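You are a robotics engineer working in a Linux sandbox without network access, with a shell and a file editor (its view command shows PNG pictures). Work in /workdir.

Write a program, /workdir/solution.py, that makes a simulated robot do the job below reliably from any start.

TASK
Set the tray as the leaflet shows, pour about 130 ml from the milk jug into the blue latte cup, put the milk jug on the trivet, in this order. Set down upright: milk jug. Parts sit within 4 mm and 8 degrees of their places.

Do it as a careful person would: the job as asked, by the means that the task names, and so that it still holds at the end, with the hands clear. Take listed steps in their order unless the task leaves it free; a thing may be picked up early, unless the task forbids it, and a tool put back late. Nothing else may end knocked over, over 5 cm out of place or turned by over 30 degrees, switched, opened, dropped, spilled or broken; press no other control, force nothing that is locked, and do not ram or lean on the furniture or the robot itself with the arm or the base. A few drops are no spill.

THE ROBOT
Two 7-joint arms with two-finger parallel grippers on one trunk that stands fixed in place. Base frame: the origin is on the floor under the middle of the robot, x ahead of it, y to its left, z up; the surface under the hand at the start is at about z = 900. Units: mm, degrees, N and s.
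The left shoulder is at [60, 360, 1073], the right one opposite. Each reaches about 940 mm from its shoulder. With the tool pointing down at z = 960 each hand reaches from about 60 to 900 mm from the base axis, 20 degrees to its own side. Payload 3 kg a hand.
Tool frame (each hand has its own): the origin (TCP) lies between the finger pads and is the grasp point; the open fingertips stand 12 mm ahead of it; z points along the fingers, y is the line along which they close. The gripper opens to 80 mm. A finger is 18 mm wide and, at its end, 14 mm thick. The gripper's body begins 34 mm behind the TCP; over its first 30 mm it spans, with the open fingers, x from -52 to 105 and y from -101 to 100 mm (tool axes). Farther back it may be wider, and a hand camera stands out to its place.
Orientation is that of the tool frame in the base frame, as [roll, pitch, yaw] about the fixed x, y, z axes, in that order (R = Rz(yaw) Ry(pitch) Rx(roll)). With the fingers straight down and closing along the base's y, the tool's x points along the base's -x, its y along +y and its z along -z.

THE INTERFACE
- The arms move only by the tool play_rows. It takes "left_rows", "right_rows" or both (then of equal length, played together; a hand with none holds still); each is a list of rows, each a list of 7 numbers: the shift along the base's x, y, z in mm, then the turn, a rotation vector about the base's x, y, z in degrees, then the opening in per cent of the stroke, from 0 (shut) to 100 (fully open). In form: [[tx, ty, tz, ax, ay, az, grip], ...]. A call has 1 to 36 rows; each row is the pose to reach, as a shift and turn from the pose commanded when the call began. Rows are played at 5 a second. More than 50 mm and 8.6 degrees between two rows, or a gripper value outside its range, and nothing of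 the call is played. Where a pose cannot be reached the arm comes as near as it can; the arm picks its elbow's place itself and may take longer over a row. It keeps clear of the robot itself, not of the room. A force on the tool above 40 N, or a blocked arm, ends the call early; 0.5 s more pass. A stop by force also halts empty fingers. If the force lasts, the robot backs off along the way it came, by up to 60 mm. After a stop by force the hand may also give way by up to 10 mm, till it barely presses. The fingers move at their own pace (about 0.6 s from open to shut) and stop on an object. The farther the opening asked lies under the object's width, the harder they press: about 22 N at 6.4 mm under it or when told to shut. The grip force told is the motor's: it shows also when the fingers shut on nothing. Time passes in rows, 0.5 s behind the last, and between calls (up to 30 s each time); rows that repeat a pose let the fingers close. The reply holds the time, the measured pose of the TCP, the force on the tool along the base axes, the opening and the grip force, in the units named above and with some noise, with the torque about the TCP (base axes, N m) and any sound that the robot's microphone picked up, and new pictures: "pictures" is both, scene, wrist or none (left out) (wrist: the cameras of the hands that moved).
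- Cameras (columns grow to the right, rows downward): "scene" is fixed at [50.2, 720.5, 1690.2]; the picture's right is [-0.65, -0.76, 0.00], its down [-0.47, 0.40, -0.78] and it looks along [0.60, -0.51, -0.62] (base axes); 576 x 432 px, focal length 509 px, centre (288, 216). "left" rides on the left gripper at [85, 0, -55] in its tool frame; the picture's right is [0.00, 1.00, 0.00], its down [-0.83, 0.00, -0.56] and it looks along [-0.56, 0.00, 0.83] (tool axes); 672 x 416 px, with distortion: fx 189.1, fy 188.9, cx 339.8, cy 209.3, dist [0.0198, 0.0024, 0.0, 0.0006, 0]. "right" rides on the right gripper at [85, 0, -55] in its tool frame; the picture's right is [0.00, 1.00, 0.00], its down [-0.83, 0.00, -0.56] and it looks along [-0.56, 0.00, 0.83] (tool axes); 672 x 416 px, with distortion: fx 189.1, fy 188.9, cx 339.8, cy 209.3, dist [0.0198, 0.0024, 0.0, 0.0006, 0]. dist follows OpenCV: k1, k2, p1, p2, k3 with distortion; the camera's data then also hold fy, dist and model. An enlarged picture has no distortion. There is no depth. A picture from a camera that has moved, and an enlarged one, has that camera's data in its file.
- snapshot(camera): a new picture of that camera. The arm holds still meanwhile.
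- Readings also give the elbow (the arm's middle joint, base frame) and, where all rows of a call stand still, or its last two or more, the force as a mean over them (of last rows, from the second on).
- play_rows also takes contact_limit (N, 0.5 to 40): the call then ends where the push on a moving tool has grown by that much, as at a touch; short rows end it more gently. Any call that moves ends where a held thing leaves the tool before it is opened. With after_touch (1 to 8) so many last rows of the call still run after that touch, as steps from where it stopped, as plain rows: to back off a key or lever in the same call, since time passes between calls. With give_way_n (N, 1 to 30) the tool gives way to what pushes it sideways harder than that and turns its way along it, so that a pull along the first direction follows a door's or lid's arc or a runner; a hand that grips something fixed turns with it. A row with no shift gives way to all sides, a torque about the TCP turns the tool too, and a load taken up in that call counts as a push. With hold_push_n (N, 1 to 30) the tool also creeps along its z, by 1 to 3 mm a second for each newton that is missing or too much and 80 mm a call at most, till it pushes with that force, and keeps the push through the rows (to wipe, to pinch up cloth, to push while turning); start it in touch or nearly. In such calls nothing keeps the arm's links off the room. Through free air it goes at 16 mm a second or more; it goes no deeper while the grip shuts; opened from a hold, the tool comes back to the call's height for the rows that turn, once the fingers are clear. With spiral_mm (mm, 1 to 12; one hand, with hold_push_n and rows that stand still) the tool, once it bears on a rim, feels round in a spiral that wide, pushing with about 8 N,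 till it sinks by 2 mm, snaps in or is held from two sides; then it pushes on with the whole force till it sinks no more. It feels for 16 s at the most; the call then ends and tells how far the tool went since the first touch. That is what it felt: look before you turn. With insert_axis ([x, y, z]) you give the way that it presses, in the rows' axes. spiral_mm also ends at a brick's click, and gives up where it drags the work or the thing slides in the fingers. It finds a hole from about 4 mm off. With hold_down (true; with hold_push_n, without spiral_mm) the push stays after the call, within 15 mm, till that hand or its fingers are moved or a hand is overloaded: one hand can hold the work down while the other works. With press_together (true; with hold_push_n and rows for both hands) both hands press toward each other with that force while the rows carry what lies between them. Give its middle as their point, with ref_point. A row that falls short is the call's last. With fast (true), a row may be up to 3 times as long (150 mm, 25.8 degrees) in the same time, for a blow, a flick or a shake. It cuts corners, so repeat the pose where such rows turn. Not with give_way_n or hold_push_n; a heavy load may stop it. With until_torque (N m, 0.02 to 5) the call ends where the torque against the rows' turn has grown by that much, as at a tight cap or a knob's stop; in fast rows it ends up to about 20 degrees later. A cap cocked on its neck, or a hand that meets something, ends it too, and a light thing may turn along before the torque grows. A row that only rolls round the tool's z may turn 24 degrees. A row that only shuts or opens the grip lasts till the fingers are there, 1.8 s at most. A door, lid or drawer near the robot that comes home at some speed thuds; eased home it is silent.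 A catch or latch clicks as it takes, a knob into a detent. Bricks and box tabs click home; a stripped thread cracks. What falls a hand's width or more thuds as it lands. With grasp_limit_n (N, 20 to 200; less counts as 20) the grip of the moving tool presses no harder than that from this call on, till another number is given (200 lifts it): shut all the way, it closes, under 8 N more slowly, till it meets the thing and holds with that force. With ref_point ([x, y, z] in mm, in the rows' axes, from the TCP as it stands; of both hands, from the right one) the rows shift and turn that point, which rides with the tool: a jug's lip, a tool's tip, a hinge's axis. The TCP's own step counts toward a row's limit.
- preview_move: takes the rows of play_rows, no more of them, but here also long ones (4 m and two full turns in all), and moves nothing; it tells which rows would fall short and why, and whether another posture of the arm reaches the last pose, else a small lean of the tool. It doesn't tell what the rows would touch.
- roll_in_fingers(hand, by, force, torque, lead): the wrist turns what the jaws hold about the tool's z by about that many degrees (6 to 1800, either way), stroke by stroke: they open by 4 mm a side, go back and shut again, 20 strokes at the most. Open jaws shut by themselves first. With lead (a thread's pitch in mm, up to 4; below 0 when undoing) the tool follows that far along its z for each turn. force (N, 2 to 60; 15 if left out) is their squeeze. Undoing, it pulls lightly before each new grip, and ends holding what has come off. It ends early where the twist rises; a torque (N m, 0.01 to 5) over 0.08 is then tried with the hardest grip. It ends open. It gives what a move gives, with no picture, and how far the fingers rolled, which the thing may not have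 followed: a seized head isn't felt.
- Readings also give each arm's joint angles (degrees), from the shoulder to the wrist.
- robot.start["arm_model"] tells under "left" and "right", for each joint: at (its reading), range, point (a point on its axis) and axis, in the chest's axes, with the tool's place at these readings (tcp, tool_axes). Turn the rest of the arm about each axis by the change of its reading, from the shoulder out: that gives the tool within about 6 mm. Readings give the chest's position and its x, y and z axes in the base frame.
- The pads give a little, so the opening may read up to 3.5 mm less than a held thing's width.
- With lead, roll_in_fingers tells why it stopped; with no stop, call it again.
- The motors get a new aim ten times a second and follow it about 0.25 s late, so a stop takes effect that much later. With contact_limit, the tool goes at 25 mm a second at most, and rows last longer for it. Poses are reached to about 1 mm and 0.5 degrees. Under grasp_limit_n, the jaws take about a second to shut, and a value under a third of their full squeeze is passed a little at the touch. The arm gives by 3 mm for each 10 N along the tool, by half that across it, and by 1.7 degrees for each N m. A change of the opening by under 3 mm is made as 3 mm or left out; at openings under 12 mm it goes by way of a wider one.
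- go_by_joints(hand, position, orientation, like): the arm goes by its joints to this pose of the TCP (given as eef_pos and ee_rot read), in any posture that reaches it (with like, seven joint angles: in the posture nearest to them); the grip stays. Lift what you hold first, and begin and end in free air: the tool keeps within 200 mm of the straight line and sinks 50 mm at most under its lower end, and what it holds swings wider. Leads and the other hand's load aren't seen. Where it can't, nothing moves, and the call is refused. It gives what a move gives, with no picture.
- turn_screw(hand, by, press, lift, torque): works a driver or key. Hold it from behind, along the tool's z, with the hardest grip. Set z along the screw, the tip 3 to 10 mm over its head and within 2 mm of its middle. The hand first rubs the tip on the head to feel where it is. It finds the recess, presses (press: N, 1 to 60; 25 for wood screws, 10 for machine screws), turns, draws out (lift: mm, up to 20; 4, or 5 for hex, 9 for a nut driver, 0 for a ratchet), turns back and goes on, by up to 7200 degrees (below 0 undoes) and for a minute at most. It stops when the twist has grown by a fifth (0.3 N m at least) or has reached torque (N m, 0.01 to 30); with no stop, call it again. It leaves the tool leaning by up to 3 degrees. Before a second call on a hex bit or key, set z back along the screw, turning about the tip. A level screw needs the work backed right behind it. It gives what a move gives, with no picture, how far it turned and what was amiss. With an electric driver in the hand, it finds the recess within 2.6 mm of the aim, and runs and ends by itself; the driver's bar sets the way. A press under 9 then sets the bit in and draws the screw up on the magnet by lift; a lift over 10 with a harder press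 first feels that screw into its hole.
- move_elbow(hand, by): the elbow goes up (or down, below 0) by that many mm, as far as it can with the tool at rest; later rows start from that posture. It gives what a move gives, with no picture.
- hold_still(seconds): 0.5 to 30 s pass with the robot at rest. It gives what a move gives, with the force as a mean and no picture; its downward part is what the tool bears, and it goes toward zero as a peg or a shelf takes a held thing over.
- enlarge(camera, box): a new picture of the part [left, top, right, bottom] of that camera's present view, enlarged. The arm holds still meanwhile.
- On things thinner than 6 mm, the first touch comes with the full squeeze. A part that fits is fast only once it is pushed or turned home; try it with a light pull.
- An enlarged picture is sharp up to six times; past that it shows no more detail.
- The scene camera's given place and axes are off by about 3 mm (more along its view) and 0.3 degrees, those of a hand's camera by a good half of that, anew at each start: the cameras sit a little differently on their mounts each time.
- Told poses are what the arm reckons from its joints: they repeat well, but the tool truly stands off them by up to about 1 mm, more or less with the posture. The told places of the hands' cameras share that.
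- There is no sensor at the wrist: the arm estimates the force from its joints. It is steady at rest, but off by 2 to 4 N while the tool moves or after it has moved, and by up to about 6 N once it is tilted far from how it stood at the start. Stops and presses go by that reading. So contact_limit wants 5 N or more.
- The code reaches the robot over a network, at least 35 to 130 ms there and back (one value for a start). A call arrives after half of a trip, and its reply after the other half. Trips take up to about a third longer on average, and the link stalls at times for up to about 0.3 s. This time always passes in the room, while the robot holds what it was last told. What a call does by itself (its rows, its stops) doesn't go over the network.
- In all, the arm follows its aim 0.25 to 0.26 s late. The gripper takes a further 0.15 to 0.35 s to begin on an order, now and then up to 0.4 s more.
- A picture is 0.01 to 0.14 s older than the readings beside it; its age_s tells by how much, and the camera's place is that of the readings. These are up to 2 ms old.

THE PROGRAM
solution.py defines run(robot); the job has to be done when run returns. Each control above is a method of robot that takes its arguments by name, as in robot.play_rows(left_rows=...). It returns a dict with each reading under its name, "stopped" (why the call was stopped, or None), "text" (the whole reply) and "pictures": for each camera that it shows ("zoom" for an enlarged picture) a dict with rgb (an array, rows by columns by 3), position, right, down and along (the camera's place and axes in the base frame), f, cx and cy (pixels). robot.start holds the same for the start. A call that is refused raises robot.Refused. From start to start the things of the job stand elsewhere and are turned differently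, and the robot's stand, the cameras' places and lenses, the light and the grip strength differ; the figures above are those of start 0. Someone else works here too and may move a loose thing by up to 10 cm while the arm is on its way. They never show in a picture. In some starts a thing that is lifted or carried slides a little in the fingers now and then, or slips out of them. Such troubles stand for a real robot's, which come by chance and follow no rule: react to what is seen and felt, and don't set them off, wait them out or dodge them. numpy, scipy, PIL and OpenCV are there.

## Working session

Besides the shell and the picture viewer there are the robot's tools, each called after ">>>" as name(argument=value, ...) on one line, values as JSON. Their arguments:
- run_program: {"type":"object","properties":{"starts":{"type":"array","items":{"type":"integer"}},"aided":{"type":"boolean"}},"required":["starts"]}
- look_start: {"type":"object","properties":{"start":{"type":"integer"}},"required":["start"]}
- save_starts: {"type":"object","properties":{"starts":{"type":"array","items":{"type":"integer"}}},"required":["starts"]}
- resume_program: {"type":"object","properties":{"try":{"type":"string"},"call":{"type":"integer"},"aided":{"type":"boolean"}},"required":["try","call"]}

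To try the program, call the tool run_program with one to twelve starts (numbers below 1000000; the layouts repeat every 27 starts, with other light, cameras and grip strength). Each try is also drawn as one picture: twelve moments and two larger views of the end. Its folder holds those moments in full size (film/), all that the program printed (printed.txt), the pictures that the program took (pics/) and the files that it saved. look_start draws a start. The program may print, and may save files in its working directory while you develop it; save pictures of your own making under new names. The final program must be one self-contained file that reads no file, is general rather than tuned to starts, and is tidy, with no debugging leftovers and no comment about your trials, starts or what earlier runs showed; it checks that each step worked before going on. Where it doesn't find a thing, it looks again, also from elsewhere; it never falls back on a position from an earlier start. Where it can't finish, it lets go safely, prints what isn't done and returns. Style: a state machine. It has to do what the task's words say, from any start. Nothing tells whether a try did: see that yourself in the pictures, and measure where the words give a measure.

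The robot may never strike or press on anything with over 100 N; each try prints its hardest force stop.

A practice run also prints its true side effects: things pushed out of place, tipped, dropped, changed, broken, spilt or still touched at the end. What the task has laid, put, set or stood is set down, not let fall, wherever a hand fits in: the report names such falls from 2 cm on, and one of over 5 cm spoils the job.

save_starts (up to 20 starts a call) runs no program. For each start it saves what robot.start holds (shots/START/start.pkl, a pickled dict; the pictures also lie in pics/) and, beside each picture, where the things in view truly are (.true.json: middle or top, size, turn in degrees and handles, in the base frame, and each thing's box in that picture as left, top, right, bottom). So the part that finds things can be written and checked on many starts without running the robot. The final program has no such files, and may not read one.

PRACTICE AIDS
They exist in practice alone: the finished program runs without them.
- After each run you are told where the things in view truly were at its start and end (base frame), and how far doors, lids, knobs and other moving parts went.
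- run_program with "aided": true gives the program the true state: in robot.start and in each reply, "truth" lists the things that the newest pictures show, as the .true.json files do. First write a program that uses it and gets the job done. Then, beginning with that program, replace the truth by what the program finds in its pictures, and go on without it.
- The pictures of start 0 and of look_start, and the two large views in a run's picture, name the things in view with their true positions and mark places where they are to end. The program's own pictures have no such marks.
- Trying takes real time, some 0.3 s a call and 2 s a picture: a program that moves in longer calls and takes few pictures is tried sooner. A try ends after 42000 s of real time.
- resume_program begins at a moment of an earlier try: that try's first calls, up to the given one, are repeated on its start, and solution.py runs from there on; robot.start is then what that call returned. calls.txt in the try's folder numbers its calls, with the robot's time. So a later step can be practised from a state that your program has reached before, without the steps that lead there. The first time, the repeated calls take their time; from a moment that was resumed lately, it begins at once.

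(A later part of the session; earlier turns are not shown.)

```bash
cd /workdir && cat src/40_views.py src/55_looks.py src/60_scout.py
```

```text
# ---------------------------------------------------------------- pictures

def camera_pose(picture):
    return frame(picture["position"], vec(picture["right"], picture["down"], picture["along"]).T)


class View:
    """An enlarged picture from a hand's camera."""

    def __init__(self, picture, tool, opening, offset, white, blinds=()):
        self.rgb = np.asarray(picture["rgb"], np.float32) / np.float32(white)
        self.camera = frame(tool[:3, :3] @ offset) @ camera_pose(picture)
        self.eye = place_of(self.camera)
        self.focal, self.middle = picture["f"], vec(picture["cx"], picture["cy"]) - 0.5
        self.tool = tool
        self.blinds = [solid.placed(tool) for solid in finger_solids(opening)] + list(blinds)
        self.blurred = {}

    def project(self, points):
        local = (points - self.eye) @ self.camera[:3, :3]
        return self.middle + self.focal * local[..., :2] / np.maximum(local[..., 2:], 1)

    def scale(self, points):
        """Pixels to the millimetre at the points."""
        return self.focal / np.maximum((points - self.eye) @ self.camera[:3, 2], 1)

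    def shows(self, points, solids=()):
        """Which of the points lie in the picture with nothing in front of them."""
        pixels = self.project(points)
        seen = ((pixels > 2) & (pixels < vec(self.rgb.shape[1::-1]) - 3)).all(-1)
        for solid in [*self.blinds, *solids]:
            seen &= ~solid.blocks(self.eye, points)
        return seen

    def colours(self, pixels, blur=1.0):
        blur = 2 ** (round(2 * np.log2(max(blur, 0.7))) / 2)
        if blur not in self.blurred:
            self.blurred[blur] = cv2.GaussianBlur(self.rgb, (0, 0), blur)
        count = pixels.size // 2
        where = np.resize(pixels.astype(np.float32), (count // 1024 + 1, 1024, 2))
        found = cv2.remap(self.blurred[blur], where, None, cv2.INTER_LINEAR, borderMode=cv2.BORDER_REPLICATE)
        return found.reshape(-1, 3)[:count].reshape(pixels.shape[:-1] + (3,))


class Camera:
    """The camera on one hand."""

    def __init__(self, arm, picture):
        self.arm = arm
        self.mount = inverse(arm.pose) @ camera_pose(picture)
        self.focal, self.middle = picture["f"], vec(picture["cx"], picture["cy"])
        self.bulge = picture.get("dist", [0])[0]
        self.size = vec(np.shape(picture["rgb"])[1::-1])
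        self.offset, self.white = np.zeros(3), np.ones(3)

    def pixels(self, points):
        local = apply(inverse(self.arm.pose @ self.mount), points)
        slopes = local[:, :2] / np.maximum(local[:, 2:], 1)
        return self.middle + self.focal * slopes * (1 + self.bulge * length(slopes)[:, None] ** 2)

    def faces(self, points):
        pixels = self.pixels(points)
        return (pixels.max(0) > 0).all() and (pixels.min(0) < self.size).all()

    def view(self, points, blinds=()):
        """A new picture, enlarged so that the points just fit in."""
        pixels = self.pixels(points)
        low, high = np.clip(pixels.min(0), 0, self.size), np.clip(pixels.max(0), 0, self.size)
        half = self.size / 2 * np.clip(((high - low) / self.size).max(), 1 / 6, 1)
        centre = np.clip((low + high) / 2, half, self.size - half)
        corners = np.concatenate([centre - half, centre + half]).round().astype(int)
        picture = self.arm.link.call("enlarge", camera=self.arm.side, box=corners.tolist())["pictures"]["zoom"]
        return View(picture, self.arm.pose, self.arm.opening, self.offset, self.white, blinds)

    def calibrate(self, area, counter):
        """Takes the pale counter for white, and learns from the open fingers where the camera truly sits."""
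        view = self.view(area)
        colours = view.colours(view.project(counter[view.shows(counter)]))
        self.white = self.white * np.median(colours[colours.sum(1) > np.percentile(colours.sum(1), 55)], 0)
        view = self.view(apply(self.arm.pose, np.stack(grid((-12, 12), (-68, 68), (-12, 18)), -1)))
        view.blinds = []
        starts = view.tool @ shift(*grid(*[(-3, 0, 3)] * 3))
        fingers = fit(OPEN_FINGERS, starts, [view], 1.5, vec(4, 4, 4, 0.01, 0.01, 0.01), drift=0)[0]
        if fingers.share > 0.5:
            self.offset = self.offset - place_of(inverse(view.tool) @ fingers.pose)

    def eyes(self, eye, points, solids, blinds):
        """The best free places for the camera near the eye, and their costs: their distance and what is hidden."""
        inward = unit((self.arm.kinematics.points[0] - eye) * (1, 1, 0))
        back, aside, rise = grid((0, 70, 150, 230), (0, -100, 100), (0, 60, -110))
        eyes = eye + np.outer(back, inward) + np.outer(aside, np.cross(UP, inward)) + np.outer(rise, UP)
        core = points.mean(0) + np.stack(grid((-50, 0, 50), (-50, 0, 50), (20,)), -1)
        hidden = vec([np.any([solid.blocks(each, core) for solid in blinds], 0).mean() for each in eyes])
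        costs = (back + 1.5 * np.abs(aside) + np.abs(rise) * np.where(rise < 0, 1.5, 1)) / 200 + 3 * hidden
        best = cheapest(np.where(clearance(solids, eyes[:, None]) > 30, costs, np.inf), 10)
        return eyes[best], costs[best]

    def stands(self, eye, points, solids, blinds):
        """Free tool poses, the easiest first, with the camera near the eye and the points clear of the fingers."""
        eyes, costs = self.eyes(eye, points, solids, blinds)
        choices = np.array(grid(range(len(eyes)), range(0, 360, 30), range(0, 360, 60), (0, 15, 30)), int)
        which, spin, heading, tilt = choices[:, (choices[3] > 0) | (choices[2] == 0)]
        axes, eyes = hand_axes(heading, tilt, spin + heading), eyes[which]
        tools = frame(eyes) @ axes @ frame(-place_of(self.mount))
        rays = (points - eyes[:, None]) @ axes[:, :3, :3]
        ahead = np.degrees(np.arctan2(-rays[..., 0], rays[..., 2]))
        aside = np.degrees(np.arcsin(unit(rays)[..., 1]))
        outside = np.maximum(np.maximum(-8 - ahead, ahead - 45), np.abs(aside) - 45).max(1)
        cost = costs[which] + np.maximum(outside, -6) / 12 + tilt / 150
        best = np.argsort(cost)[:360]
        best = best[clearance(solids, apply(tools[best], hand_skin(FULL_OPENING))) > 8][:120]
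        if len(best) == 0:
            return []
        cost = cost[best] + self.arm.kinematics.rate(self.arm.joints, tools[best])[0]
        return [tools[best[i]] for i in np.argsort(cost) if np.isfinite(cost[i])]
def dish_edges(rim, z, floor, foot):
    return [edge(oval(rim), z), edge(oval(rim - 2.5), z, (TOP, INSIDE), weight=0.5),
            edge(oval(floor), 8, [(-0.85, 0.53)], weight=0.6), edge(oval(foot), 0, [(0.85, -0.45)], weight=0.3)]


def recess_edges(corners):
    return [edge(corners, 16, [TOP], 6), edge(corners, 11, [INSIDE], 6, 0.5)]


def mirrored(corners):
    return np.concatenate([corners, vec(corners)[::-1] * (1, -1, 1)])


def level(corners, z):
    return np.column_stack([corners, np.full(len(corners), z)])


ALL_ROUND = range(0, 360, 15)
CUP_HANDLE = [(49, -13, 63), (54, -9.5, 62), (61, -7.5, 62), (72, -7, 61), (79, -6.8, 58)]
JUG_SPOUT = [(-28.6, 28.6, 109.6), (-36, 20.5, 110), (-42, 14.5, 110), (-50, 9, 109), (-56, 4, 108.5), (-57.5, 0, 108)]
LOOKS = {
    MACHINE: Look([edge([(-21, -175), (-21, 86)], 63, spacing=8),
                   edge([(-57, -175), (-57, 86)], 8, [(-1, 0, 0)], 10, 0.7),
                   *[edge([(-52, y), (20, y)], 63, [TOP], 4) for y in (-178, 88.5)],
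                   *[edge([(-38, y), (20, y)], 58, [TOP], 5, 0.6) for y in (-196, 106)],
                   *[edge([(-57, y, 12), (-57, y, 55)], faces=[(-1, 0, 0)], spacing=5) for y in (-178, 88.5)]]),
    TRAY: Look([edge(oblong(165, 95, 14), 16, spacing=10), edge(oblong(165, 95, 14), 0, [SIDE], 14, 0.5),
                *recess_edges(oval(31.5, middle=(-78, 0))), *recess_edges(oval(21.3, middle=(48, 34))),
                *recess_edges(oval(16.3, middle=(122, 34))), *recess_edges(oblong(64.7, 13.7, 13.7, (80, -52)))],
               patch=(70, 16, 95), tint=((-1.7, -0.6), (0.15, 0.42), (-0.28, 0)), spins=range(0, 360, 30)),
    TRIVET: Look([edge(oval(56), 7.7, spacing=6), edge(oval(55.6), 0, [SIDE], 6, 0.5),
                  edge(oval(50), 8, [TOP], 8, 0.5), edge(oval(48), 8, [TOP], 8, 0.5)],
                 patch=(0, 8, 56), tint=((-1.3, -0.5), (0.2, 0.4), (-0.6, -0.25)), lean=3),
    SAUCER: Look([edge(oval(70), 21, spacing=6), edge(oval(67.5), 21, [TOP], 6)],
                 patch=(0, 21, 70), tint=((-0.8, 0.5), (-0.1, 0.08), (-0.08, 0.3)), lean=15),
    BISCUIT_DISH: Look(dish_edges(28.85, 21.7, 17.8, 19.2),
                       patch=(0, 17, 29), tint=((-2.3, -0.5), (-0.8, -0.17), (-0.35, 0.1)), lean=30),
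    SUGAR_DISH: Look(dish_edges(23.8, 18.8, 14, 14.7),
                     patch=(0, 15, 24), tint=((-2.5, -0.5), (-0.7, 0), (0.3, 1.3)), lean=30),
    BISCUIT: Look(bulk=np.concatenate([level(oval(r), z) for r, z in (
                      (14.3, 0), (16.5, 2.6), (16.3, 7.8), (13.7, 13.5), (8, 17.5), (2, 19))]),
                  patch=(0, 8, 16), tint=((-1.4, -0.3), (0.18, 0.4), (-0.7, -0.32)), lean=30),
    SUGAR: Look([edge(oblong(7.83, 7.83), 15.85, spacing=2), edge(oblong(7.8, 7.8), 0.15, [SIDE], 2, 0.7),
                 *[edge([(7.8 * x, 7.8 * y, 0), (7.8 * x, 7.8 * y, 16)], faces=[(x, 0, 0), (0, y, 0)], spacing=2)
                   for x in (-1, 1) for y in (-1, 1)]],
                patch=(0, 12, 10), tint=((-1, 0.3), (-0.08, 0.07), (-0.08, 0.25)), spins=(0, 30, 60), lean=30),
    SPOON: Look([edge(oval(16.7, 11.2, (-44, 0), (12, 348)), 6.5),
                 edge([(-10, 1.85), (-28, 1.85)], 6), edge([(-28, -1.85), (-10, -1.85)], 6),
                 edge(oblong(35, 4.9, 1, (25.3, 0)), 7.5, weight=0.6),
                 edge(oblong(35, 4.9, 1, (25.3, 0)), 0.5, [SIDE], weight=0.4)],
                patch=(-44, 6, 13), tint=((-1.5, 0.5), (-0.1, 0.1), (-0.1, 0.3)), spins=ALL_ROUND),
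    CUP: Look([edge(oval(49.9, span=(18, 342)), 64, spacing=5), edge(oval(46), 64, (TOP, INSIDE), 5, 0.6),
               edge(CUP_HANDLE, spacing=2.5, weight=1.5), edge(mirrored(CUP_HANDLE)[5:], spacing=2.5, weight=1.5)],
              patch=(0, 64, 50), tint=((-3, -0.8), (-0.7, 0.3), (0.3, 1.5)), spins=ALL_ROUND),
    JUG: Look([edge(np.concatenate([level(oval(40.4, span=(-135, 135)), 109.6), mirrored(JUG_SPOUT)]), spacing=4),
               edge(oval(43), 0, [SIDE], 6, 0.5), edge([(45, -9), (72, -9)], 102.3), edge([(72, 9), (45, 9)], 102.3),
               *[edge([(74.7, y, 100), (74.7, y, 34)], faces=[(1, 0, 0), (0, y / 9, 0)], spacing=4) for y in (-9, 9)]],
              patch=(0, 109, 41), tint=((-1.2, 0.5), (-0.1, 0.15), (-0.15, 0.2)), spins=ALL_ROUND),
}
OPEN_FINGERS = Look([edge(vec(line) * (1, side, 1), faces=[(1, 0, 0)], spacing=1) for side in (-1, 1) for line in (
    [(9.6, 40, 8.7), (9.6, 52.5, 8.7)], [(9.7, 48.8, -5.6), (9.7, 48.8, 7.9)], [(9.7, 53.7, -5.6), (9.7, 53.7, 7.9)],
    [(-6.7, 47.5, -6.7), (8.3, 47.5, -6.7)], [(-7.5, 39.5, -6.3), (-7.5, 46.5, -6.3)],
    [(9.9, 48.6, -8.1), (9.9, 55.6, -19.1)], [(9.9, 56.2, -8.1), (9.9, 61.6, -16.6)],
    [(-8.5, 48.2, -8.3), (-8.5, 54.2, -17.8)])])
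# ---------------------------------------------------------------- finding things

# Where the left camera stands, from what it looks at (the right one opposite), and how much wider it then searches.
VIEWPOINTS = [((-140, 195, 420), 1.0), ((-40, 170, 340), 1.4), ((-270, 190, 330), 1.9)]
LOOKOUTS = {"left": shift(400, 300, 1290) @ EMPTY, "right": shift(400, -120, 1290) @ EMPTY}
SHOWS_WELL = 0.4


class Scout:
    """Finds the things with the cameras on the hands, and keeps the room up to date."""

    def __init__(self, room):
        self.room, self.arms = room, room.arms
        self.letdowns = []

    def survey(self):
        """Finds the tray, then what stands behind it, then what lies to its right."""
        room = self.room
        counter = np.stack(grid(range(300, 830, 8), range(-160, 500, 8), (COUNTER_TOP,)), -1)
        for arm in self.arms:
            arm.asked_opening = FULL_OPENING
            room.move(arm, [LOOKOUTS[arm.side]])
        for arm in self.arms:
            arm.camera.calibrate(counter, counter[(counter[:, 0] > 480) & (counter[:, 1] < 420)])
        if not self.spot(TRAY, self.views(counter, self.arms), counter.mean(0), 400):
            self.find([TRAY], counter.mean(0), 300)
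        tray = place_of(room.poses[TRAY])
        self.find([CUP, JUG, MACHINE], tray + (170, -10, 0), 190, stand_off=(-70, -30, 0))
        self.track(TRAY, self.arms)
        self.find([SAUCER, BISCUIT_DISH, SUGAR_DISH, SPOON, BISCUIT, SUGAR], tray + (30, -370, 9), 230)
        self.find([TRIVET], tray + (280, -270, 0), 150, stand_off=(-150, 0, 0))

    def post(self, arm, eye, points):
        """Brings a hand's camera near the eye, to look at the points. Returns whether it got there."""
        other = self.room.other(arm)
        stands = arm.camera.stands(eye, points, self.room.obstacles(arm), other.blinds() if other.held else [])
        return self.room.move(arm, stands[:6])

    def station(self, middle, half, eye):
        """Posts the free hands on both sides of a square, first the one that has to give way."""
        leftward = middle[1] > np.mean([place_of(arm.pose)[1] for arm in self.arms])
        for arm in self.arms if leftward else self.arms[::-1]:
            if not arm.held:
                side = 1 if arm.side == "left" else -1
                self.post(arm, middle + eye * (1, side, 1), square(middle, min(half, 170)))

    def views(self, points, arms):
        return [arm.camera.view(points, self.room.other(arm).blinds()) for arm in arms if arm.camera.faces(points)]

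    def close_ups(self, name, pose, arms):
        skin = np.concatenate([solid.skin(30) for solid in SHAPES[name]])
        return self.views(apply(pose, skin + 14 * unit(skin - LOOKS[name].middle)), arms)

    def blinds(self, name):
        """What may hide the thing."""
        return self.room.things([name, PLACES.get(name, (None,))[0]])

    def find(self, names, middle, half, stand_off=(0, 0, 0)):
        """Searches for things round the middle; those that don't show, further out and from elsewhere."""
        for eye, growth in VIEWPOINTS:
            self.station(middle + stand_off, half, vec(eye))
            reach = half * growth
            count = int(np.ceil(2 * reach / max(260, 7 * min(LOOKS[name].size for name in names))))
            steps = reach * ((2 * np.arange(count) + 1) / count - 1)
            views = [view for x, y in zip(*grid(steps, steps))
                     for view in self.views(square(middle + (x, y, 15), reach / count + 15), self.arms)]
            names = [name for name in names if not (
                self.spot_machine(growth) if name == MACHINE else self.spot(name, views, middle, reach))]
            if not names:
                return
        raise Trouble(f"can't find the {' or the '.join(names)}")

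    def find_again(self, name):
        """Searches for a thing that is no longer where it was."""
        middle = place_of(self.room.poses[name]) * (1, 1, 0) + BOARD_TOP * UP
        self.letdowns.append((name, at(self.room.poses[name], *LOOKS[name].middle)))
        self.find([name], middle - 9 * UP * (name in (TRAY, TRIVET, CUP, JUG)), 130)

    def letdowns_at(self, name, pose):
        """How often the thing has been missed at that place."""
        middle = at(pose, *LOOKS[name].middle)
        return sum(what == name and length(where - middle) < 10 for what, where in self.letdowns)

    def review(self, names):
        """Looks at things that stand together from above, and searches for those that have gone."""
        places = np.array([place_of(self.room.poses[name]) for name in names])
        self.station((places.min(0) + places.max(0)) / 2, 150, vec(VIEWPOINTS[0][0]))
        for name in names:
            is_covered = name == TRIVET and self.room.riders(name)
            if self.track(name, self.arms) is False and not is_covered:
                self.find_again(name)

    def credit(self, name, pose):
        """How likely it is that the thing lies there, for all else that is known."""
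        room, middle = self.room, at(pose, *LOOKS[name].middle)[None]
        is_sunk = middle[0, 2] < COUNTER_TOP + (-3 if name == TRIVET else 3)
        if is_sunk or room.machine is not None and clearance(room.furniture()[:4], middle) < -10:
            return 0.0
        credit = 0.93 ** self.letdowns_at(name, pose)
        if name in PLACES and PLACES[name][0] in room.poses and length(place_of(pose - room.goal(name))) > 12:
            others = room.things([name, *room.riders(name)])
            credit *= 0.7 if clearance(others, place_of(pose)[None] + 3 * UP) < -0.5 else 1.0
        return credit

    def spot(self, name, views, middle, half):
        """Looks for the thing in the views, then closely at the likeliest places. Returns whether it is there."""
        look = LOOKS[name]
        found = [(merit * self.credit(name, pose), pose) for pose, merit in search(look, views, middle, half)]
        found.sort(key=lambda pair: -pair[0])
        best, most = None, SHOWS_WELL
        for merit, pose in found[:3]:
            if merit > max(0.25, 0.8 * found[0][0]):
                close_ups = self.close_ups(name, pose, self.arms)
                starts = jitter(pose, look, np.minimum(look.freedom[:3], 1.5), np.minimum(look.freedom[3:], 6), 20)
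                pose, close_merit = identify(look, starts, close_ups, 2.0, self.blinds(name) if name == TRAY else ())
                merit = (merit + 2 * close_merit * self.credit(name, pose)) / 3
                if merit > most:
                    best, most = pose, merit
        if best is not None:
            self.room.note(name, face_up(best) if name == SUGAR else best)
        return best is not None

    def spot_machine(self, growth):
        """Looks for the machine's drip tray behind the tray, the cup and the jug."""
        room, look = self.room, LOOKS[MACHINE]
        behind = {TRAY: (305, 108, 0), CUP: (120, 56, 0), JUG: (133, 180, 0)}
        guess = np.median([place_of(room.poses[name]) + behind[name] for name in behind if name in room.poses], 0)
        guess[2], reach = COUNTER_TOP, 42 * growth
        views = self.views(guess + np.stack(grid((-120, 50), (-230, 140), (0, 70)), -1), self.arms)
        starts = frame(guess) @ shift(*grid(np.arange(-reach, reach, 7), np.arange(-reach, reach, 10)))
        best = max(fit(look, starts, views, 3, vec(20, 20, 1.5, 0.1, 0.1, 1), room.things()),
                   key=lambda match: match.share - length(place_of(match.pose) - guess) / 600)
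        if best.share > SHOWS_WELL:
            room.machine = best.pose
        return best.share > SHOWS_WELL

    def track(self, name, arms, views=None):
        """Looks whether a thing is about where it is believed to be, and notes where just.

        Returns whether it is, or None if too little of it is in sight to tell.
        """
        look, belief, blinds = LOOKS[name], self.room.pose(name), self.blinds(name)
        views = [view for view in views or self.close_ups(name, belief, arms) if look.in_sight(belief, view, blinds)]
        if not views:
            return None
        loose = bool(look.lean or self.room.holder(name))
        sway = 5 if loose and look.bulk is None else 0.4
        close = vec(6, 6, 1.2, sway, sway, 6 if loose else 3)
        far = close * (4, 4, 6, 3, 3, 3) if loose else close * (4, 4, 1, 1, 1, 4)
        drift = len(views) > 1
        starts = jitter(belief, look, close[:3] / 3.5, close[3:] / 2)
        match = best_fit(look, starts, views, 2.0, close, blinds, drift, belief)
        starts = np.concatenate([jitter(belief, look, far[:3] / 3.5, far[3:] / 2, 36), match.pose @ rz(vec(look.spins))])
        rival = best_fit(look, starts, views, 3.5, far, blinds, drift)
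        pose, share, _ = rival if rival.evidence > match.evidence + 0.05 else match
        if share < SHOWS_WELL:
            return False
        if len(look.spins) == 1:
            pose = pose @ rz(-lean_and_spin(inverse(belief) @ pose)[1])
        self.room.note(name, face_up(pose) if name == SUGAR and not self.room.holder(name) else pose)
        return True

    def crumbs(self):
        """The bearing of dark specks on the counter that reach to the trivet's rim, or None if there are none."""
        outward = place_of(rz(np.arange(0, 360, 0.5)) @ shift(x=1))
        middle = place_of(self.room.poses[TRIVET]) * (1, 1, 0) + (COUNTER_TOP + 1.5) * UP
        points = middle + np.arange(58, 64)[:, None, None] * outward
        blinds, specks = self.room.things(), np.zeros(points.shape[:2], bool)
        for view in self.views(points[-1], self.arms):
            light = view.colours(view.project(points), 0.7).sum(-1)
            specks |= (light < 0.7 * grey_closing(light, (1, 21), mode="wrap")) & view.shows(points, blinds)
        return bearing(specks.sum(0) @ outward) if specks.sum() > 24 else None
```

```bash
cd /workdir && cat src/70_errands.py
```

```text
# ---------------------------------------------------------------- moving things

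GENTLE_GRIP, FIRM_GRIP = 20, 200


class Errand:
    """Takes a thing from where it is to its place. A grasp is the pose of the tool in the thing's frame."""

    stops = (45, 15)                # how far short of the grasp the hand stops to look
    rise = 25                       # how high the thing is lifted, and hovers over its place
    sink = 0.5                      # how far below its place it is lowered, if it touches nothing
    pace = 0.8
    is_bulky = False                # whether it takes both cameras to tell how the thing lies in the hand
    leeway = (3.0, 3.5, 5.0, 5.0)   # as Room.offset, for the thing to count as in its place

    def __init__(self, name, scout, grasps, dislike, opening, widths):
        self.name, self.scout, self.room = name, scout, scout.room
        self.grasps, self.dislike, self.opening, self.widths = grasps, dislike, opening, widths
        self.base, _, period = PLACES.get(name, (None, None, 360))
        self.ground = TRAY if self.base in PLACES else self.base
        self.spins = np.arange(0.0, 360, period or 20)
        self.arm = self.grasp = self.spin = self.origin = self.lifted = None
        self.engaged = self.helped = False

    # The poses of the tool. Those at the pick and at the landing also take stacks of grasps.

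    def resting_pose(self):
        """The thing's pose, stood upright where its slant is no more than the pictures' noise."""
        pose, middle = self.room.pose(self.name), LOOKS[self.name].middle
        return upright(pose @ frame(middle)) @ frame(-middle) if tilt_of(pose) < 8 else pose

    def targets(self, spins):
        return self.room.goal(self.name) @ rz(spins)

    def pick(self, pose, grasp):
        return pose @ grasp

    def lift(self, pose, grasp):
        return [shift(z=self.rise) @ pose @ grasp]

    def landing(self, target, grasp):
        """As low as the fingers can go without meeting what the thing goes on."""
        lowest = apply(target @ grasp, hand_skin(self.widths[1]))[..., 2].min(-1)
        return shift(z=np.maximum(self.room.top(self.base) + 1 - lowest, 0)) @ target @ grasp

    def hover(self, target, grasp):
        return shift(z=self.rise) @ self.landing(target, grasp)

    def grip(self):
        """The grasp as it has turned out."""
        return inverse(self.arm.in_hand)

    # Planning

    def load(self):
        return [self.name, *self.room.riders(self.name)]

    def awkwardness(self, tools, opening):
        """Grows as the hand comes close to things and as its camera sinks; infinite where it doesn't fit."""
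        skin = apply(tools, hand_skin(opening))
        gap, lowest = clearance(self.room.solids(self.load())[1:], skin), skin[..., 2].min(-1)
        cost = (0.6 / (1 + np.abs(gap)) + 0.4 * np.maximum(BOARD_TOP + 1.5 - lowest, 0)
                + 1.5 * np.maximum(-tools[:, 2, 0], 0))
        return np.where((gap > 0) & (lowest > COUNTER_TOP + 1), cost, np.inf)

    def options(self, arm, dislike):
        """The arm's best grasps, each with its cost and the target that suits it best."""
        rate, targets = arm.kinematics.rate, self.targets(self.spins)
        picks = self.pick(self.resting_pose(), self.grasps)
        costs = dislike + self.awkwardness(picks, self.opening)
        costs = costs + 0.5 * self.awkwardness(picks @ shift(z=-self.stops[0]), self.opening)
        free = cheapest(costs, 400)
        if len(free) == 0:
            return []
        strain, joints = rate(arm.joints, picks[free])
        costs = costs[free] + strain
        best = cheapest(costs, 900 // len(targets))
        if len(best) == 0:
            return []
        which, target = [g.astype(int) for g in grid(best, range(len(targets)))]
        grasps = self.grasps[free[which]]
        landings = self.landing(targets[target], grasps)
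        costs = costs[which] + self.awkwardness(landings, self.widths[1] + 8)
        costs = (costs + rate(joints[which], landings, inverse(grasps))[0]).reshape(len(best), -1)
        return [(costs[i].min(), arm, self.grasps[free[best[i]]], targets[np.argmin(costs[i])])
                for i in cheapest(costs.min(1), 30)]

    def is_feasible(self, arm, grasp, target):
        """Whether there are free ways to the thing and on to its place."""
        pose = self.resting_pose()
        pick, lift = self.pick(pose, grasp), self.lift(pose, grasp)
        stance = Stance(arm.kinematics, arm.joints, arm.pose, self.opening)
        way = stance.route(pick @ shift(z=-self.stops[0]), self.room.solids())
        if way is None:
            return False
        joints, strain = stance.along([*way, pick, *lift])
        loaded = Stance(arm.kinematics, joints[-1], lift[-1], self.widths[1], self.name, inverse(grasp))
        way = loaded.route(self.hover(target, grasp), self.room.solids(self.load())) if np.isfinite(strain) else None
        return way is not None and np.isfinite(loaded.along([*way, self.landing(target, grasp)])[1])

    def arms(self):
        return self.room.arms

    def plan(self, setbacks):
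        """Chooses the arm and the grasp; after setbacks, not the same again. Returns whether there is one."""
        dislike = self.dislike + 0.15 * setbacks * np.random.default_rng(setbacks).random(len(self.grasps))
        options = [option for arm in self.arms() for option in self.options(arm, dislike)]
        for _, arm, grasp, target in sorted(options, key=lambda option: option[0]):
            if self.is_feasible(arm, grasp, target):
                self.arm, self.grasp = arm, grasp
                return True
        return False

    # Doing

    def make_room(self):
        self.helped = False
        self.room.park(self.room.other(self.arm))

    def call_helper(self):
        """Brings up the other hand, so that its camera looks on."""
        if not self.helped:
            self.helped = True
            self.scout.station(place_of(self.room.goal(self.name)), 150, vec(VIEWPOINTS[0][0]))

    def look_at(self, name):
        return self.scout.track(name, self.room.arms if self.helped else [self.arm])

    def watch(self, name, expected):
        """Returns whether a thing shows; raises if it has moved, unless it was missed there before and yet found."""
        seen = self.look_at(name)
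        if seen is False and not self.scout.letdowns_at(name, expected):
            raise Lost(name)
        if not near(self.room.pose(name), expected, 14, 25):
            raise Moved(name)
        return bool(seen)

    def free_pick(self):
        """The pick by the newest look at the thing, provided that the hand still fits in there."""
        pick = self.pick(self.resting_pose(), self.grasp)
        if clearance(self.room.solids(self.load())[1:], apply(pick, hand_skin(self.opening))) < -2:
            raise Trouble(f"the {self.name} leaves no room for that grasp")
        return pick

    def approach(self):
        """Brings the open hand up to the thing, looking at it on the way."""
        arm, planned = self.arm, self.resting_pose()
        arm.asked_opening = self.opening
        way = arm.stance.route(self.pick(planned, self.grasp) @ shift(z=-self.stops[0]), self.room.obstacles(arm))
        if way is None:
            raise Trouble(f"there is no way to the {self.name}")
        far = np.flatnonzero(length(place_of(way) - place_of(way[-1])) > 90)
        if len(far):
            arm.follow(way[:far[-1] + 1])
            self.watch(self.name, planned)
            way = way[far[-1] + 1:]
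        arm.follow(way, 0.7)
        seen = self.watch(self.name, planned)
        for stop in self.stops[1:]:
            pick, self.engaged = self.free_pick(), True
            arm.settle_at(pick @ shift(z=-stop))
            seen |= self.watch(self.name, planned)
        if not seen:
            raise Trouble(f"the {self.name} is out of the hand's sight")

    def close(self):
        arm, pick = self.arm, self.free_pick()
        self.engaged = True
        arm.settle_at(pick @ shift(z=-self.stops[-1]))
        arm.follow(pick, 0.4, touch=8)
        if not near(arm.pose, pick, 3, 4):
            raise Trouble(f"the fingers met something beside the {self.name}")
        arm.set_opening(0, 5, grasp_limit_n=GENTLE_GRIP if self.name in (BISCUIT, SUGAR) else FIRM_GRIP)
        if not self.feels_held():
            raise Lost(self.name)
        arm.held, arm.in_hand = self.name, inverse(arm.pose) @ pick @ inverse(self.grasp)

    def take(self):
        self.origin = self.resting_pose()
        self.close()
        self.arm.follow(self.lift(self.origin, self.grasp), self.pace / 3)
        self.lifted, self.engaged = self.arm.pose, False
        self.make_sure()

    def feels_held(self):
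        return self.widths[0] <= self.arm.opening <= self.widths[1]

    def holds(self):
        """Whether the thing is in the fingers; notes how it lies there. A thin one has to be seen."""
        if not self.feels_held():
            return False
        seen = self.look_at(self.name)
        planned, actual = [vec(length(p[:2]), p[2]) for p in (place_of(self.grasp), place_of(self.grip()))]
        return self.widths[0] > 0 or bool(seen and length(actual - planned) < 14)

    def make_sure(self):
        if not self.holds():
            raise Trouble(f"the {self.name} is not in the fingers")

    def carry(self):
        """Brings the thing over its place."""
        arm, grip, targets = self.arm, self.grip(), self.targets(self.spins)
        landings = self.landing(targets, grip)
        costs = np.minimum(self.awkwardness(landings, self.widths[1] + 8), 10)
        for i in cheapest(costs + arm.kinematics.rate(arm.joints, landings, arm.in_hand)[0], 5):
            if self.room.move(arm, [self.hover(targets[i], grip)], self.pace):
                self.spin = self.spins[i]
                return
        raise Trouble(f"there is no way to the place of the {self.name}")

    def aim(self):
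        """Looks at the load and at its place, and lines them up."""
        expected = {name: self.room.pose(name) for name in (self.ground, self.base)}
        if self.is_bulky:
            self.call_helper()
        for _ in range(3):
            if not any([self.watch(name, pose) for name, pose in expected.items()]) and not self.helped:
                self.call_helper()
                continue
            self.make_sure()
            hover = self.hover(self.targets(self.spin), self.grip())
            if near(self.arm.pose, hover, 7, 7):
                return
            self.arm.settle_at(hover, self.pace / 2)

    def lower(self):
        """Lowers the thing into its place. Returns whether it got all the way down."""
        landing = self.landing(self.targets(self.spin), self.grip())
        self.arm.settle_at(shift(z=10) @ landing, self.pace / 2)
        self.arm.follow(shift(z=-self.sink) @ landing, 0.25, touch=6)
        return place_of(self.arm.pose)[2] < place_of(landing)[2] + 3

    def set_down(self):
        for tries_left in (2, 1, 0):
            self.aim()
            self.engaged = True
            if self.lower() or not tries_left:
                break
            self.arm.follow(shift(z=self.rise) @ self.arm.pose, self.pace / 2)
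        self.release(self.targets(self.spin))

    def open_fingers(self):
        self.arm.set_opening(max(self.arm.opening + 10, min(self.opening, 20)), 3)

    def release(self, pose):
        """Opens the hand and draws it back, leaving the thing at that pose."""
        if self.arm.held:
            self.arm.held, self.arm.in_hand, self.room.poses[self.name] = None, EMPTY, pose
        if self.engaged:
            self.engaged = False
            if self.arm.asked_opening == 0:
                self.open_fingers()
            self.arm.follow(self.arm.pose @ shift(z=-self.stops[0]), 0.4)

    def withdraw(self):
        """Takes the load back over the place that it came from."""
        if self.lifted is not None:
            self.make_room()
            self.room.move(self.arm, [self.hover(self.origin, self.grip()), self.lifted], self.pace)

    def put_back(self):
        """Sets the load down where it came from, or failing that where it is."""
        self.withdraw()
        height = apply(self.arm.pose, self.arm.stance.skin)[:, 2].min() - COUNTER_TOP
        self.engaged = True
        self.arm.follow(shift(z=-height - 2) @ self.arm.pose, 0.25, touch=6)
        self.release(self.room.pose(self.name))

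    def is_in_place(self, lenience=1.0):
        return bool((self.room.offset(self.name) <= lenience * vec(self.leeway)).all())

    def check(self):
        """Looks whether the thing sits in its place; if in doubt, once more from above."""
        if all(self.look_at(name) for name in (self.ground, self.name)) and self.is_in_place():
            return True
        self.scout.review([self.ground, self.name])
        return self.is_in_place()


def across(heights, spins, leans, back=FINGERTIP, x=0.0):
    """Grasps from above that span a thing, and how much each is to be avoided."""
    z, spin, lean = grid(heights, spins, leans)
    return shift(x, 0, z) @ hand_axes(spin, lean) @ shift(z=-back), np.abs(lean) / 100 + np.abs(z - heights[0]) / 12


class BiscuitErrand(Errand):
    """The biscuit settles in its dish by itself, and its dome tells little of its tilt."""

    leeway = (5.0, 6.0, 0.0, 25.0)


class SugarErrand(Errand):
    def grip(self):
        """The pads turn the lump square to themselves."""
        grasp = inverse(self.arm.in_hand)
        return rz(-wrapped(bearing(grasp[:3, 1]), 90)) @ grasp


class SaucerErrand(Errand):
    """The saucer is too wide to span, so it is pinched by its sloping rim.

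    The hand can't lie as flat as that slope near the counter. It wedges the rim between its fingers, tips the saucer
    up on the far edge of its foot, and sets it down the same way.
    """

    stops = (45, 20)
    pace, is_bulky = 0.6, True
    SLOPE = 73

    def __init__(self, scout):
        spin, roll = grid(ALL_ROUND, (90, -90))
        super().__init__(SAUCER, scout, rz(spin) @ shift(-70, 0, 19.5) @ hand_axes(0, self.SLOPE, roll), 0, 20, (0, 12))

    def tipped(self, pose, grasp, tip, hand_tilt, forward=0.0):
        """The tool's pose with the saucer tipped by that angle, and the rim wedged as far as the hand's tilt needs."""
        spin = rz(bearing(-place_of(grasp)))
        grasp = inverse(spin) @ grasp
        wedge = max(0, self.SLOPE - hand_tilt - tip)
        gape = 13 * np.sin(np.radians(wedge)) + 3 * np.cos(np.radians(wedge)) - 3
        upward = np.sign(grasp[..., 2:3, 1]) * grasp[..., :3, 1]
        wedged = about(at(grasp, z=13) + 1.5 * upward, ry(wedge)) @ frame(-gape / 2 * upward) @ grasp
        return pose @ spin @ shift(x=forward) @ about((30, 0, 0), ry(tip)) @ wedged

    def pick(self, pose, grasp):
        return self.tipped(pose, grasp, 0, 26)

    def lift(self, pose, grasp):
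        path = [self.tipped(pose, grasp, *step) for step in ((7, 33), (14, 40), (22, 46))]
        return path + [shift(z=self.rise) @ path[-1]]

    def landing(self, target, grasp):
        return shift(z=0.5) @ self.tipped(target, grasp, 5, 32, 0.5)

    def hover(self, target, grasp):
        return shift(z=self.rise + 10) @ self.tipped(target, grasp, 22, 51)

    def grip(self):
        """The grasp without the saucer's sag, which goes as soon as it touches down."""
        grasp = inverse(self.arm.in_hand)
        axis = unit(np.cross(grasp[:3, 2], UP))
        return about(at(grasp, z=10), turn(axis * (self.SLOPE - tilt_of(grasp @ EMPTY)))) @ grasp

    def lower(self):
        """The foot's far edge goes into the recess first and slides on to its wall."""
        target, grip = self.targets(self.spin), self.grip()
        self.arm.settle_at(shift(z=10) @ self.tipped(target, grip, 20, 48, -3), 0.3)
        path = [shift(z=0.5) @ self.tipped(target, grip, *step) for step in ((17, 46, -3), (11, 40, 0))]
        self.arm.follow(path + [self.landing(target, grip)], 0.15)
        return True

    def open_fingers(self):
        for opening in (14, 19, 24):
            self.arm.set_opening(opening)

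    def plan(self, setbacks):
        return not self.room.riders(SAUCER) and super().plan(setbacks)


class CupErrand(Errand):
    """The cup would sag on its handle, so it is pinched by its rim."""

    stops = (32,)
    rise, sink, pace, is_bulky = 20, 3.0, 0.5, True

    def __init__(self, scout):
        spin, lean, roll = grid(range(35, 330, 10), (0, 12, -12, 24, -24, 36, -36), (0, 180))
        grasps = rz(spin) @ shift(47.2, 0, 58) @ ry(10) @ hand_axes(90, lean, roll) @ shift(z=-PAD_MIDDLE)
        super().__init__(CUP, scout, grasps, np.abs(lean) / 100, 26, (1, 10))


class JugErrand(Errand):
    """The right hand pinches the jug's flat handle from the side, so that it can pour by rolling."""

    stops = (45, 28)
    rise, sink, pace = 20, 3.0, 0.45
    leeway = (9.0, 5.0, 0.0, 6.0)
    HANDLE_BEARING = 182.0

    def __init__(self, scout):
        grasps = shift(75, 0, 87) @ hand_axes(-90, vec([88]), 180) @ shift(z=-9)
        super().__init__(JUG, scout, grasps, 0, 16, (0, 8))

    @classmethod
    def is_ready(cls, room, to_pour=True):
        return abs(wrapped(yaw_of(room.pose(JUG)) - cls.HANDLE_BEARING)) < (15 if to_pour else 40)

    def arms(self):
        return self.room.arms[1:]

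    def approach(self):
        """A high elbow leaves the wrist the most room to roll."""
        super().approach()
        self.arm.raise_elbow()
        self.watch(JUG, self.room.pose(JUG))

    def open_fingers(self):
        """The inner finger sinks, so that it doesn't drag the handle along by its top."""
        super().open_fingers()
        self.arm.follow(shift(z=-10) @ self.arm.pose, 0.25)


class Shifting(Errand):
    """Makes a thing ready for a later step, without lifting it."""

    stops = (35,)

    def lift(self, pose, grasp):
        return glide(pose, self.targets(self.spins)[0], 12) @ grasp

    def landing(self, target, grasp):
        return target @ grasp

    def hover(self, target, grasp):
        return target @ grasp

    def set_down(self):
        self.release(self.room.pose(self.name))


class JugTurning(Shifting):
    """Turns the jug where it stands, by the top of its handle, till the right hand can take it."""

    def __init__(self, scout):
        lean, roll = grid((-20, 0, 20, 40), (0, 180))
        grasps = shift(64, 0, 101) @ hand_axes(180, lean, roll) @ shift(z=-PAD_MIDDLE)
        super().__init__(JUG, scout, grasps, np.abs(lean) / 200, 40, (13, 22))
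        self.spins = vec([JugErrand.HANDLE_BEARING])

    def targets(self, spins):
        return frame(place_of(self.room.pose(JUG))) @ rz(spins)

    def take(self):
        self.close()

    def carry(self):
        self.arm.follow(self.lift(self.room.pose(JUG), self.grip()), 0.5)

    def check(self):
        return self.watch(JUG, self.room.pose(JUG)) and JugErrand.is_ready(self.room)


class TrivetSliding(Shifting):
    """On crumbs the trivet rocks and wanders. The fingertips draw it off them, far enough to shed those that it
    drags along, and part of the way back."""

    OUT, BACK, PRESS = 76.0, 32.0, 2.5

    def __init__(self, scout, crumbs):
        x, lean, spin, roll = grid((0, -34), (0, 15, 30, 42, 54), range(0, 360, 30), (0, 180))
        grasps = shift(x, 0, 8 + 9 * np.sin(np.radians(lean))) @ hand_axes(spin, lean, roll) @ shift(z=-FINGERTIP)
        is_low = apply(grasps, HAND_BODY)[..., 2].min(1) < 20
        super().__init__(TRIVET, scout, grasps, np.where(is_low, np.inf, lean / 100 - x / 200), 24, (24, 24))
        self.crumbs, self.way = crumbs, None

    def plan(self, setbacks):
        """Tries the ways that lead from the crumbs, first those with room for the trivet and not out of reach."""
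        turns = np.arange(-48, 49, 12)
        ways = place_of(rz(self.crumbs + 180 + turns) @ shift(x=1))
        ends = place_of(self.room.poses[TRIVET]) + self.OUT * ways + 8 * UP
        lack = np.maximum(60 - clearance(self.room.solids([TRIVET])[1:], ends[:, None]), 0)
        for self.way in ways[np.argsort(np.abs(turns) + 2 * lack + 30 * np.maximum(ways[:, 0], 0))[:6]]:
            if super().plan(setbacks):
                return True
        return False

    def resting_pose(self):
        pose = upright(self.room.poses[TRIVET])
        return shift(z=COUNTER_TOP - pose[2, 3]) @ pose

    def targets(self, spins):
        return frame(self.OUT * self.way) @ self.resting_pose() @ rz(spins)

    def take(self):
        pick, self.engaged = self.free_pick(), True
        self.arm.settle_at(shift(z=10) @ pick)
        self.arm.follow(shift(z=-self.PRESS) @ pick, 0.15)

    def carry(self):
        shifts = frame(np.outer((self.OUT, self.OUT - self.BACK), self.way))
        self.arm.follow(shifts @ self.arm.pose, 0.15)
        self.room.poses[TRIVET] = shifts[-1] @ self.resting_pose()

    def check(self):
        expected = self.room.pose(TRIVET)
        self.scout.review([TRIVET])
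        return near(self.room.pose(TRIVET), expected, 12, 180)


def errand_for(name, scout):
    if name == SAUCER:
        return SaucerErrand(scout)
    if name == CUP:
        return CupErrand(scout)
    if name == JUG:
        return JugErrand(scout)
    leans = (0, 12, -12, 24, -24, 36, -36)
    grasps, opening, widths = {
        BISCUIT_DISH: (across((22, 25), ALL_ROUND, leans, PAD_MIDDLE), 72, (52, 60)),
        SUGAR_DISH: (across((19, 22), ALL_ROUND, leans, PAD_MIDDLE), 62, (42, 50)),
        BISCUIT: (across((6, 8), ALL_ROUND, leans), 48, (26, 36)),
        SUGAR: (across((9, 12), range(0, 360, 90), leans), 30, (11, 18)),
        SPOON: (across((2, 4), (0, 180), leans[:3], x=3), 26, (5, 12)),
    }[name]
    return {BISCUIT: BiscuitErrand, SUGAR: SugarErrand}.get(name, Errand)(name, scout, *grasps, opening, widths)
```

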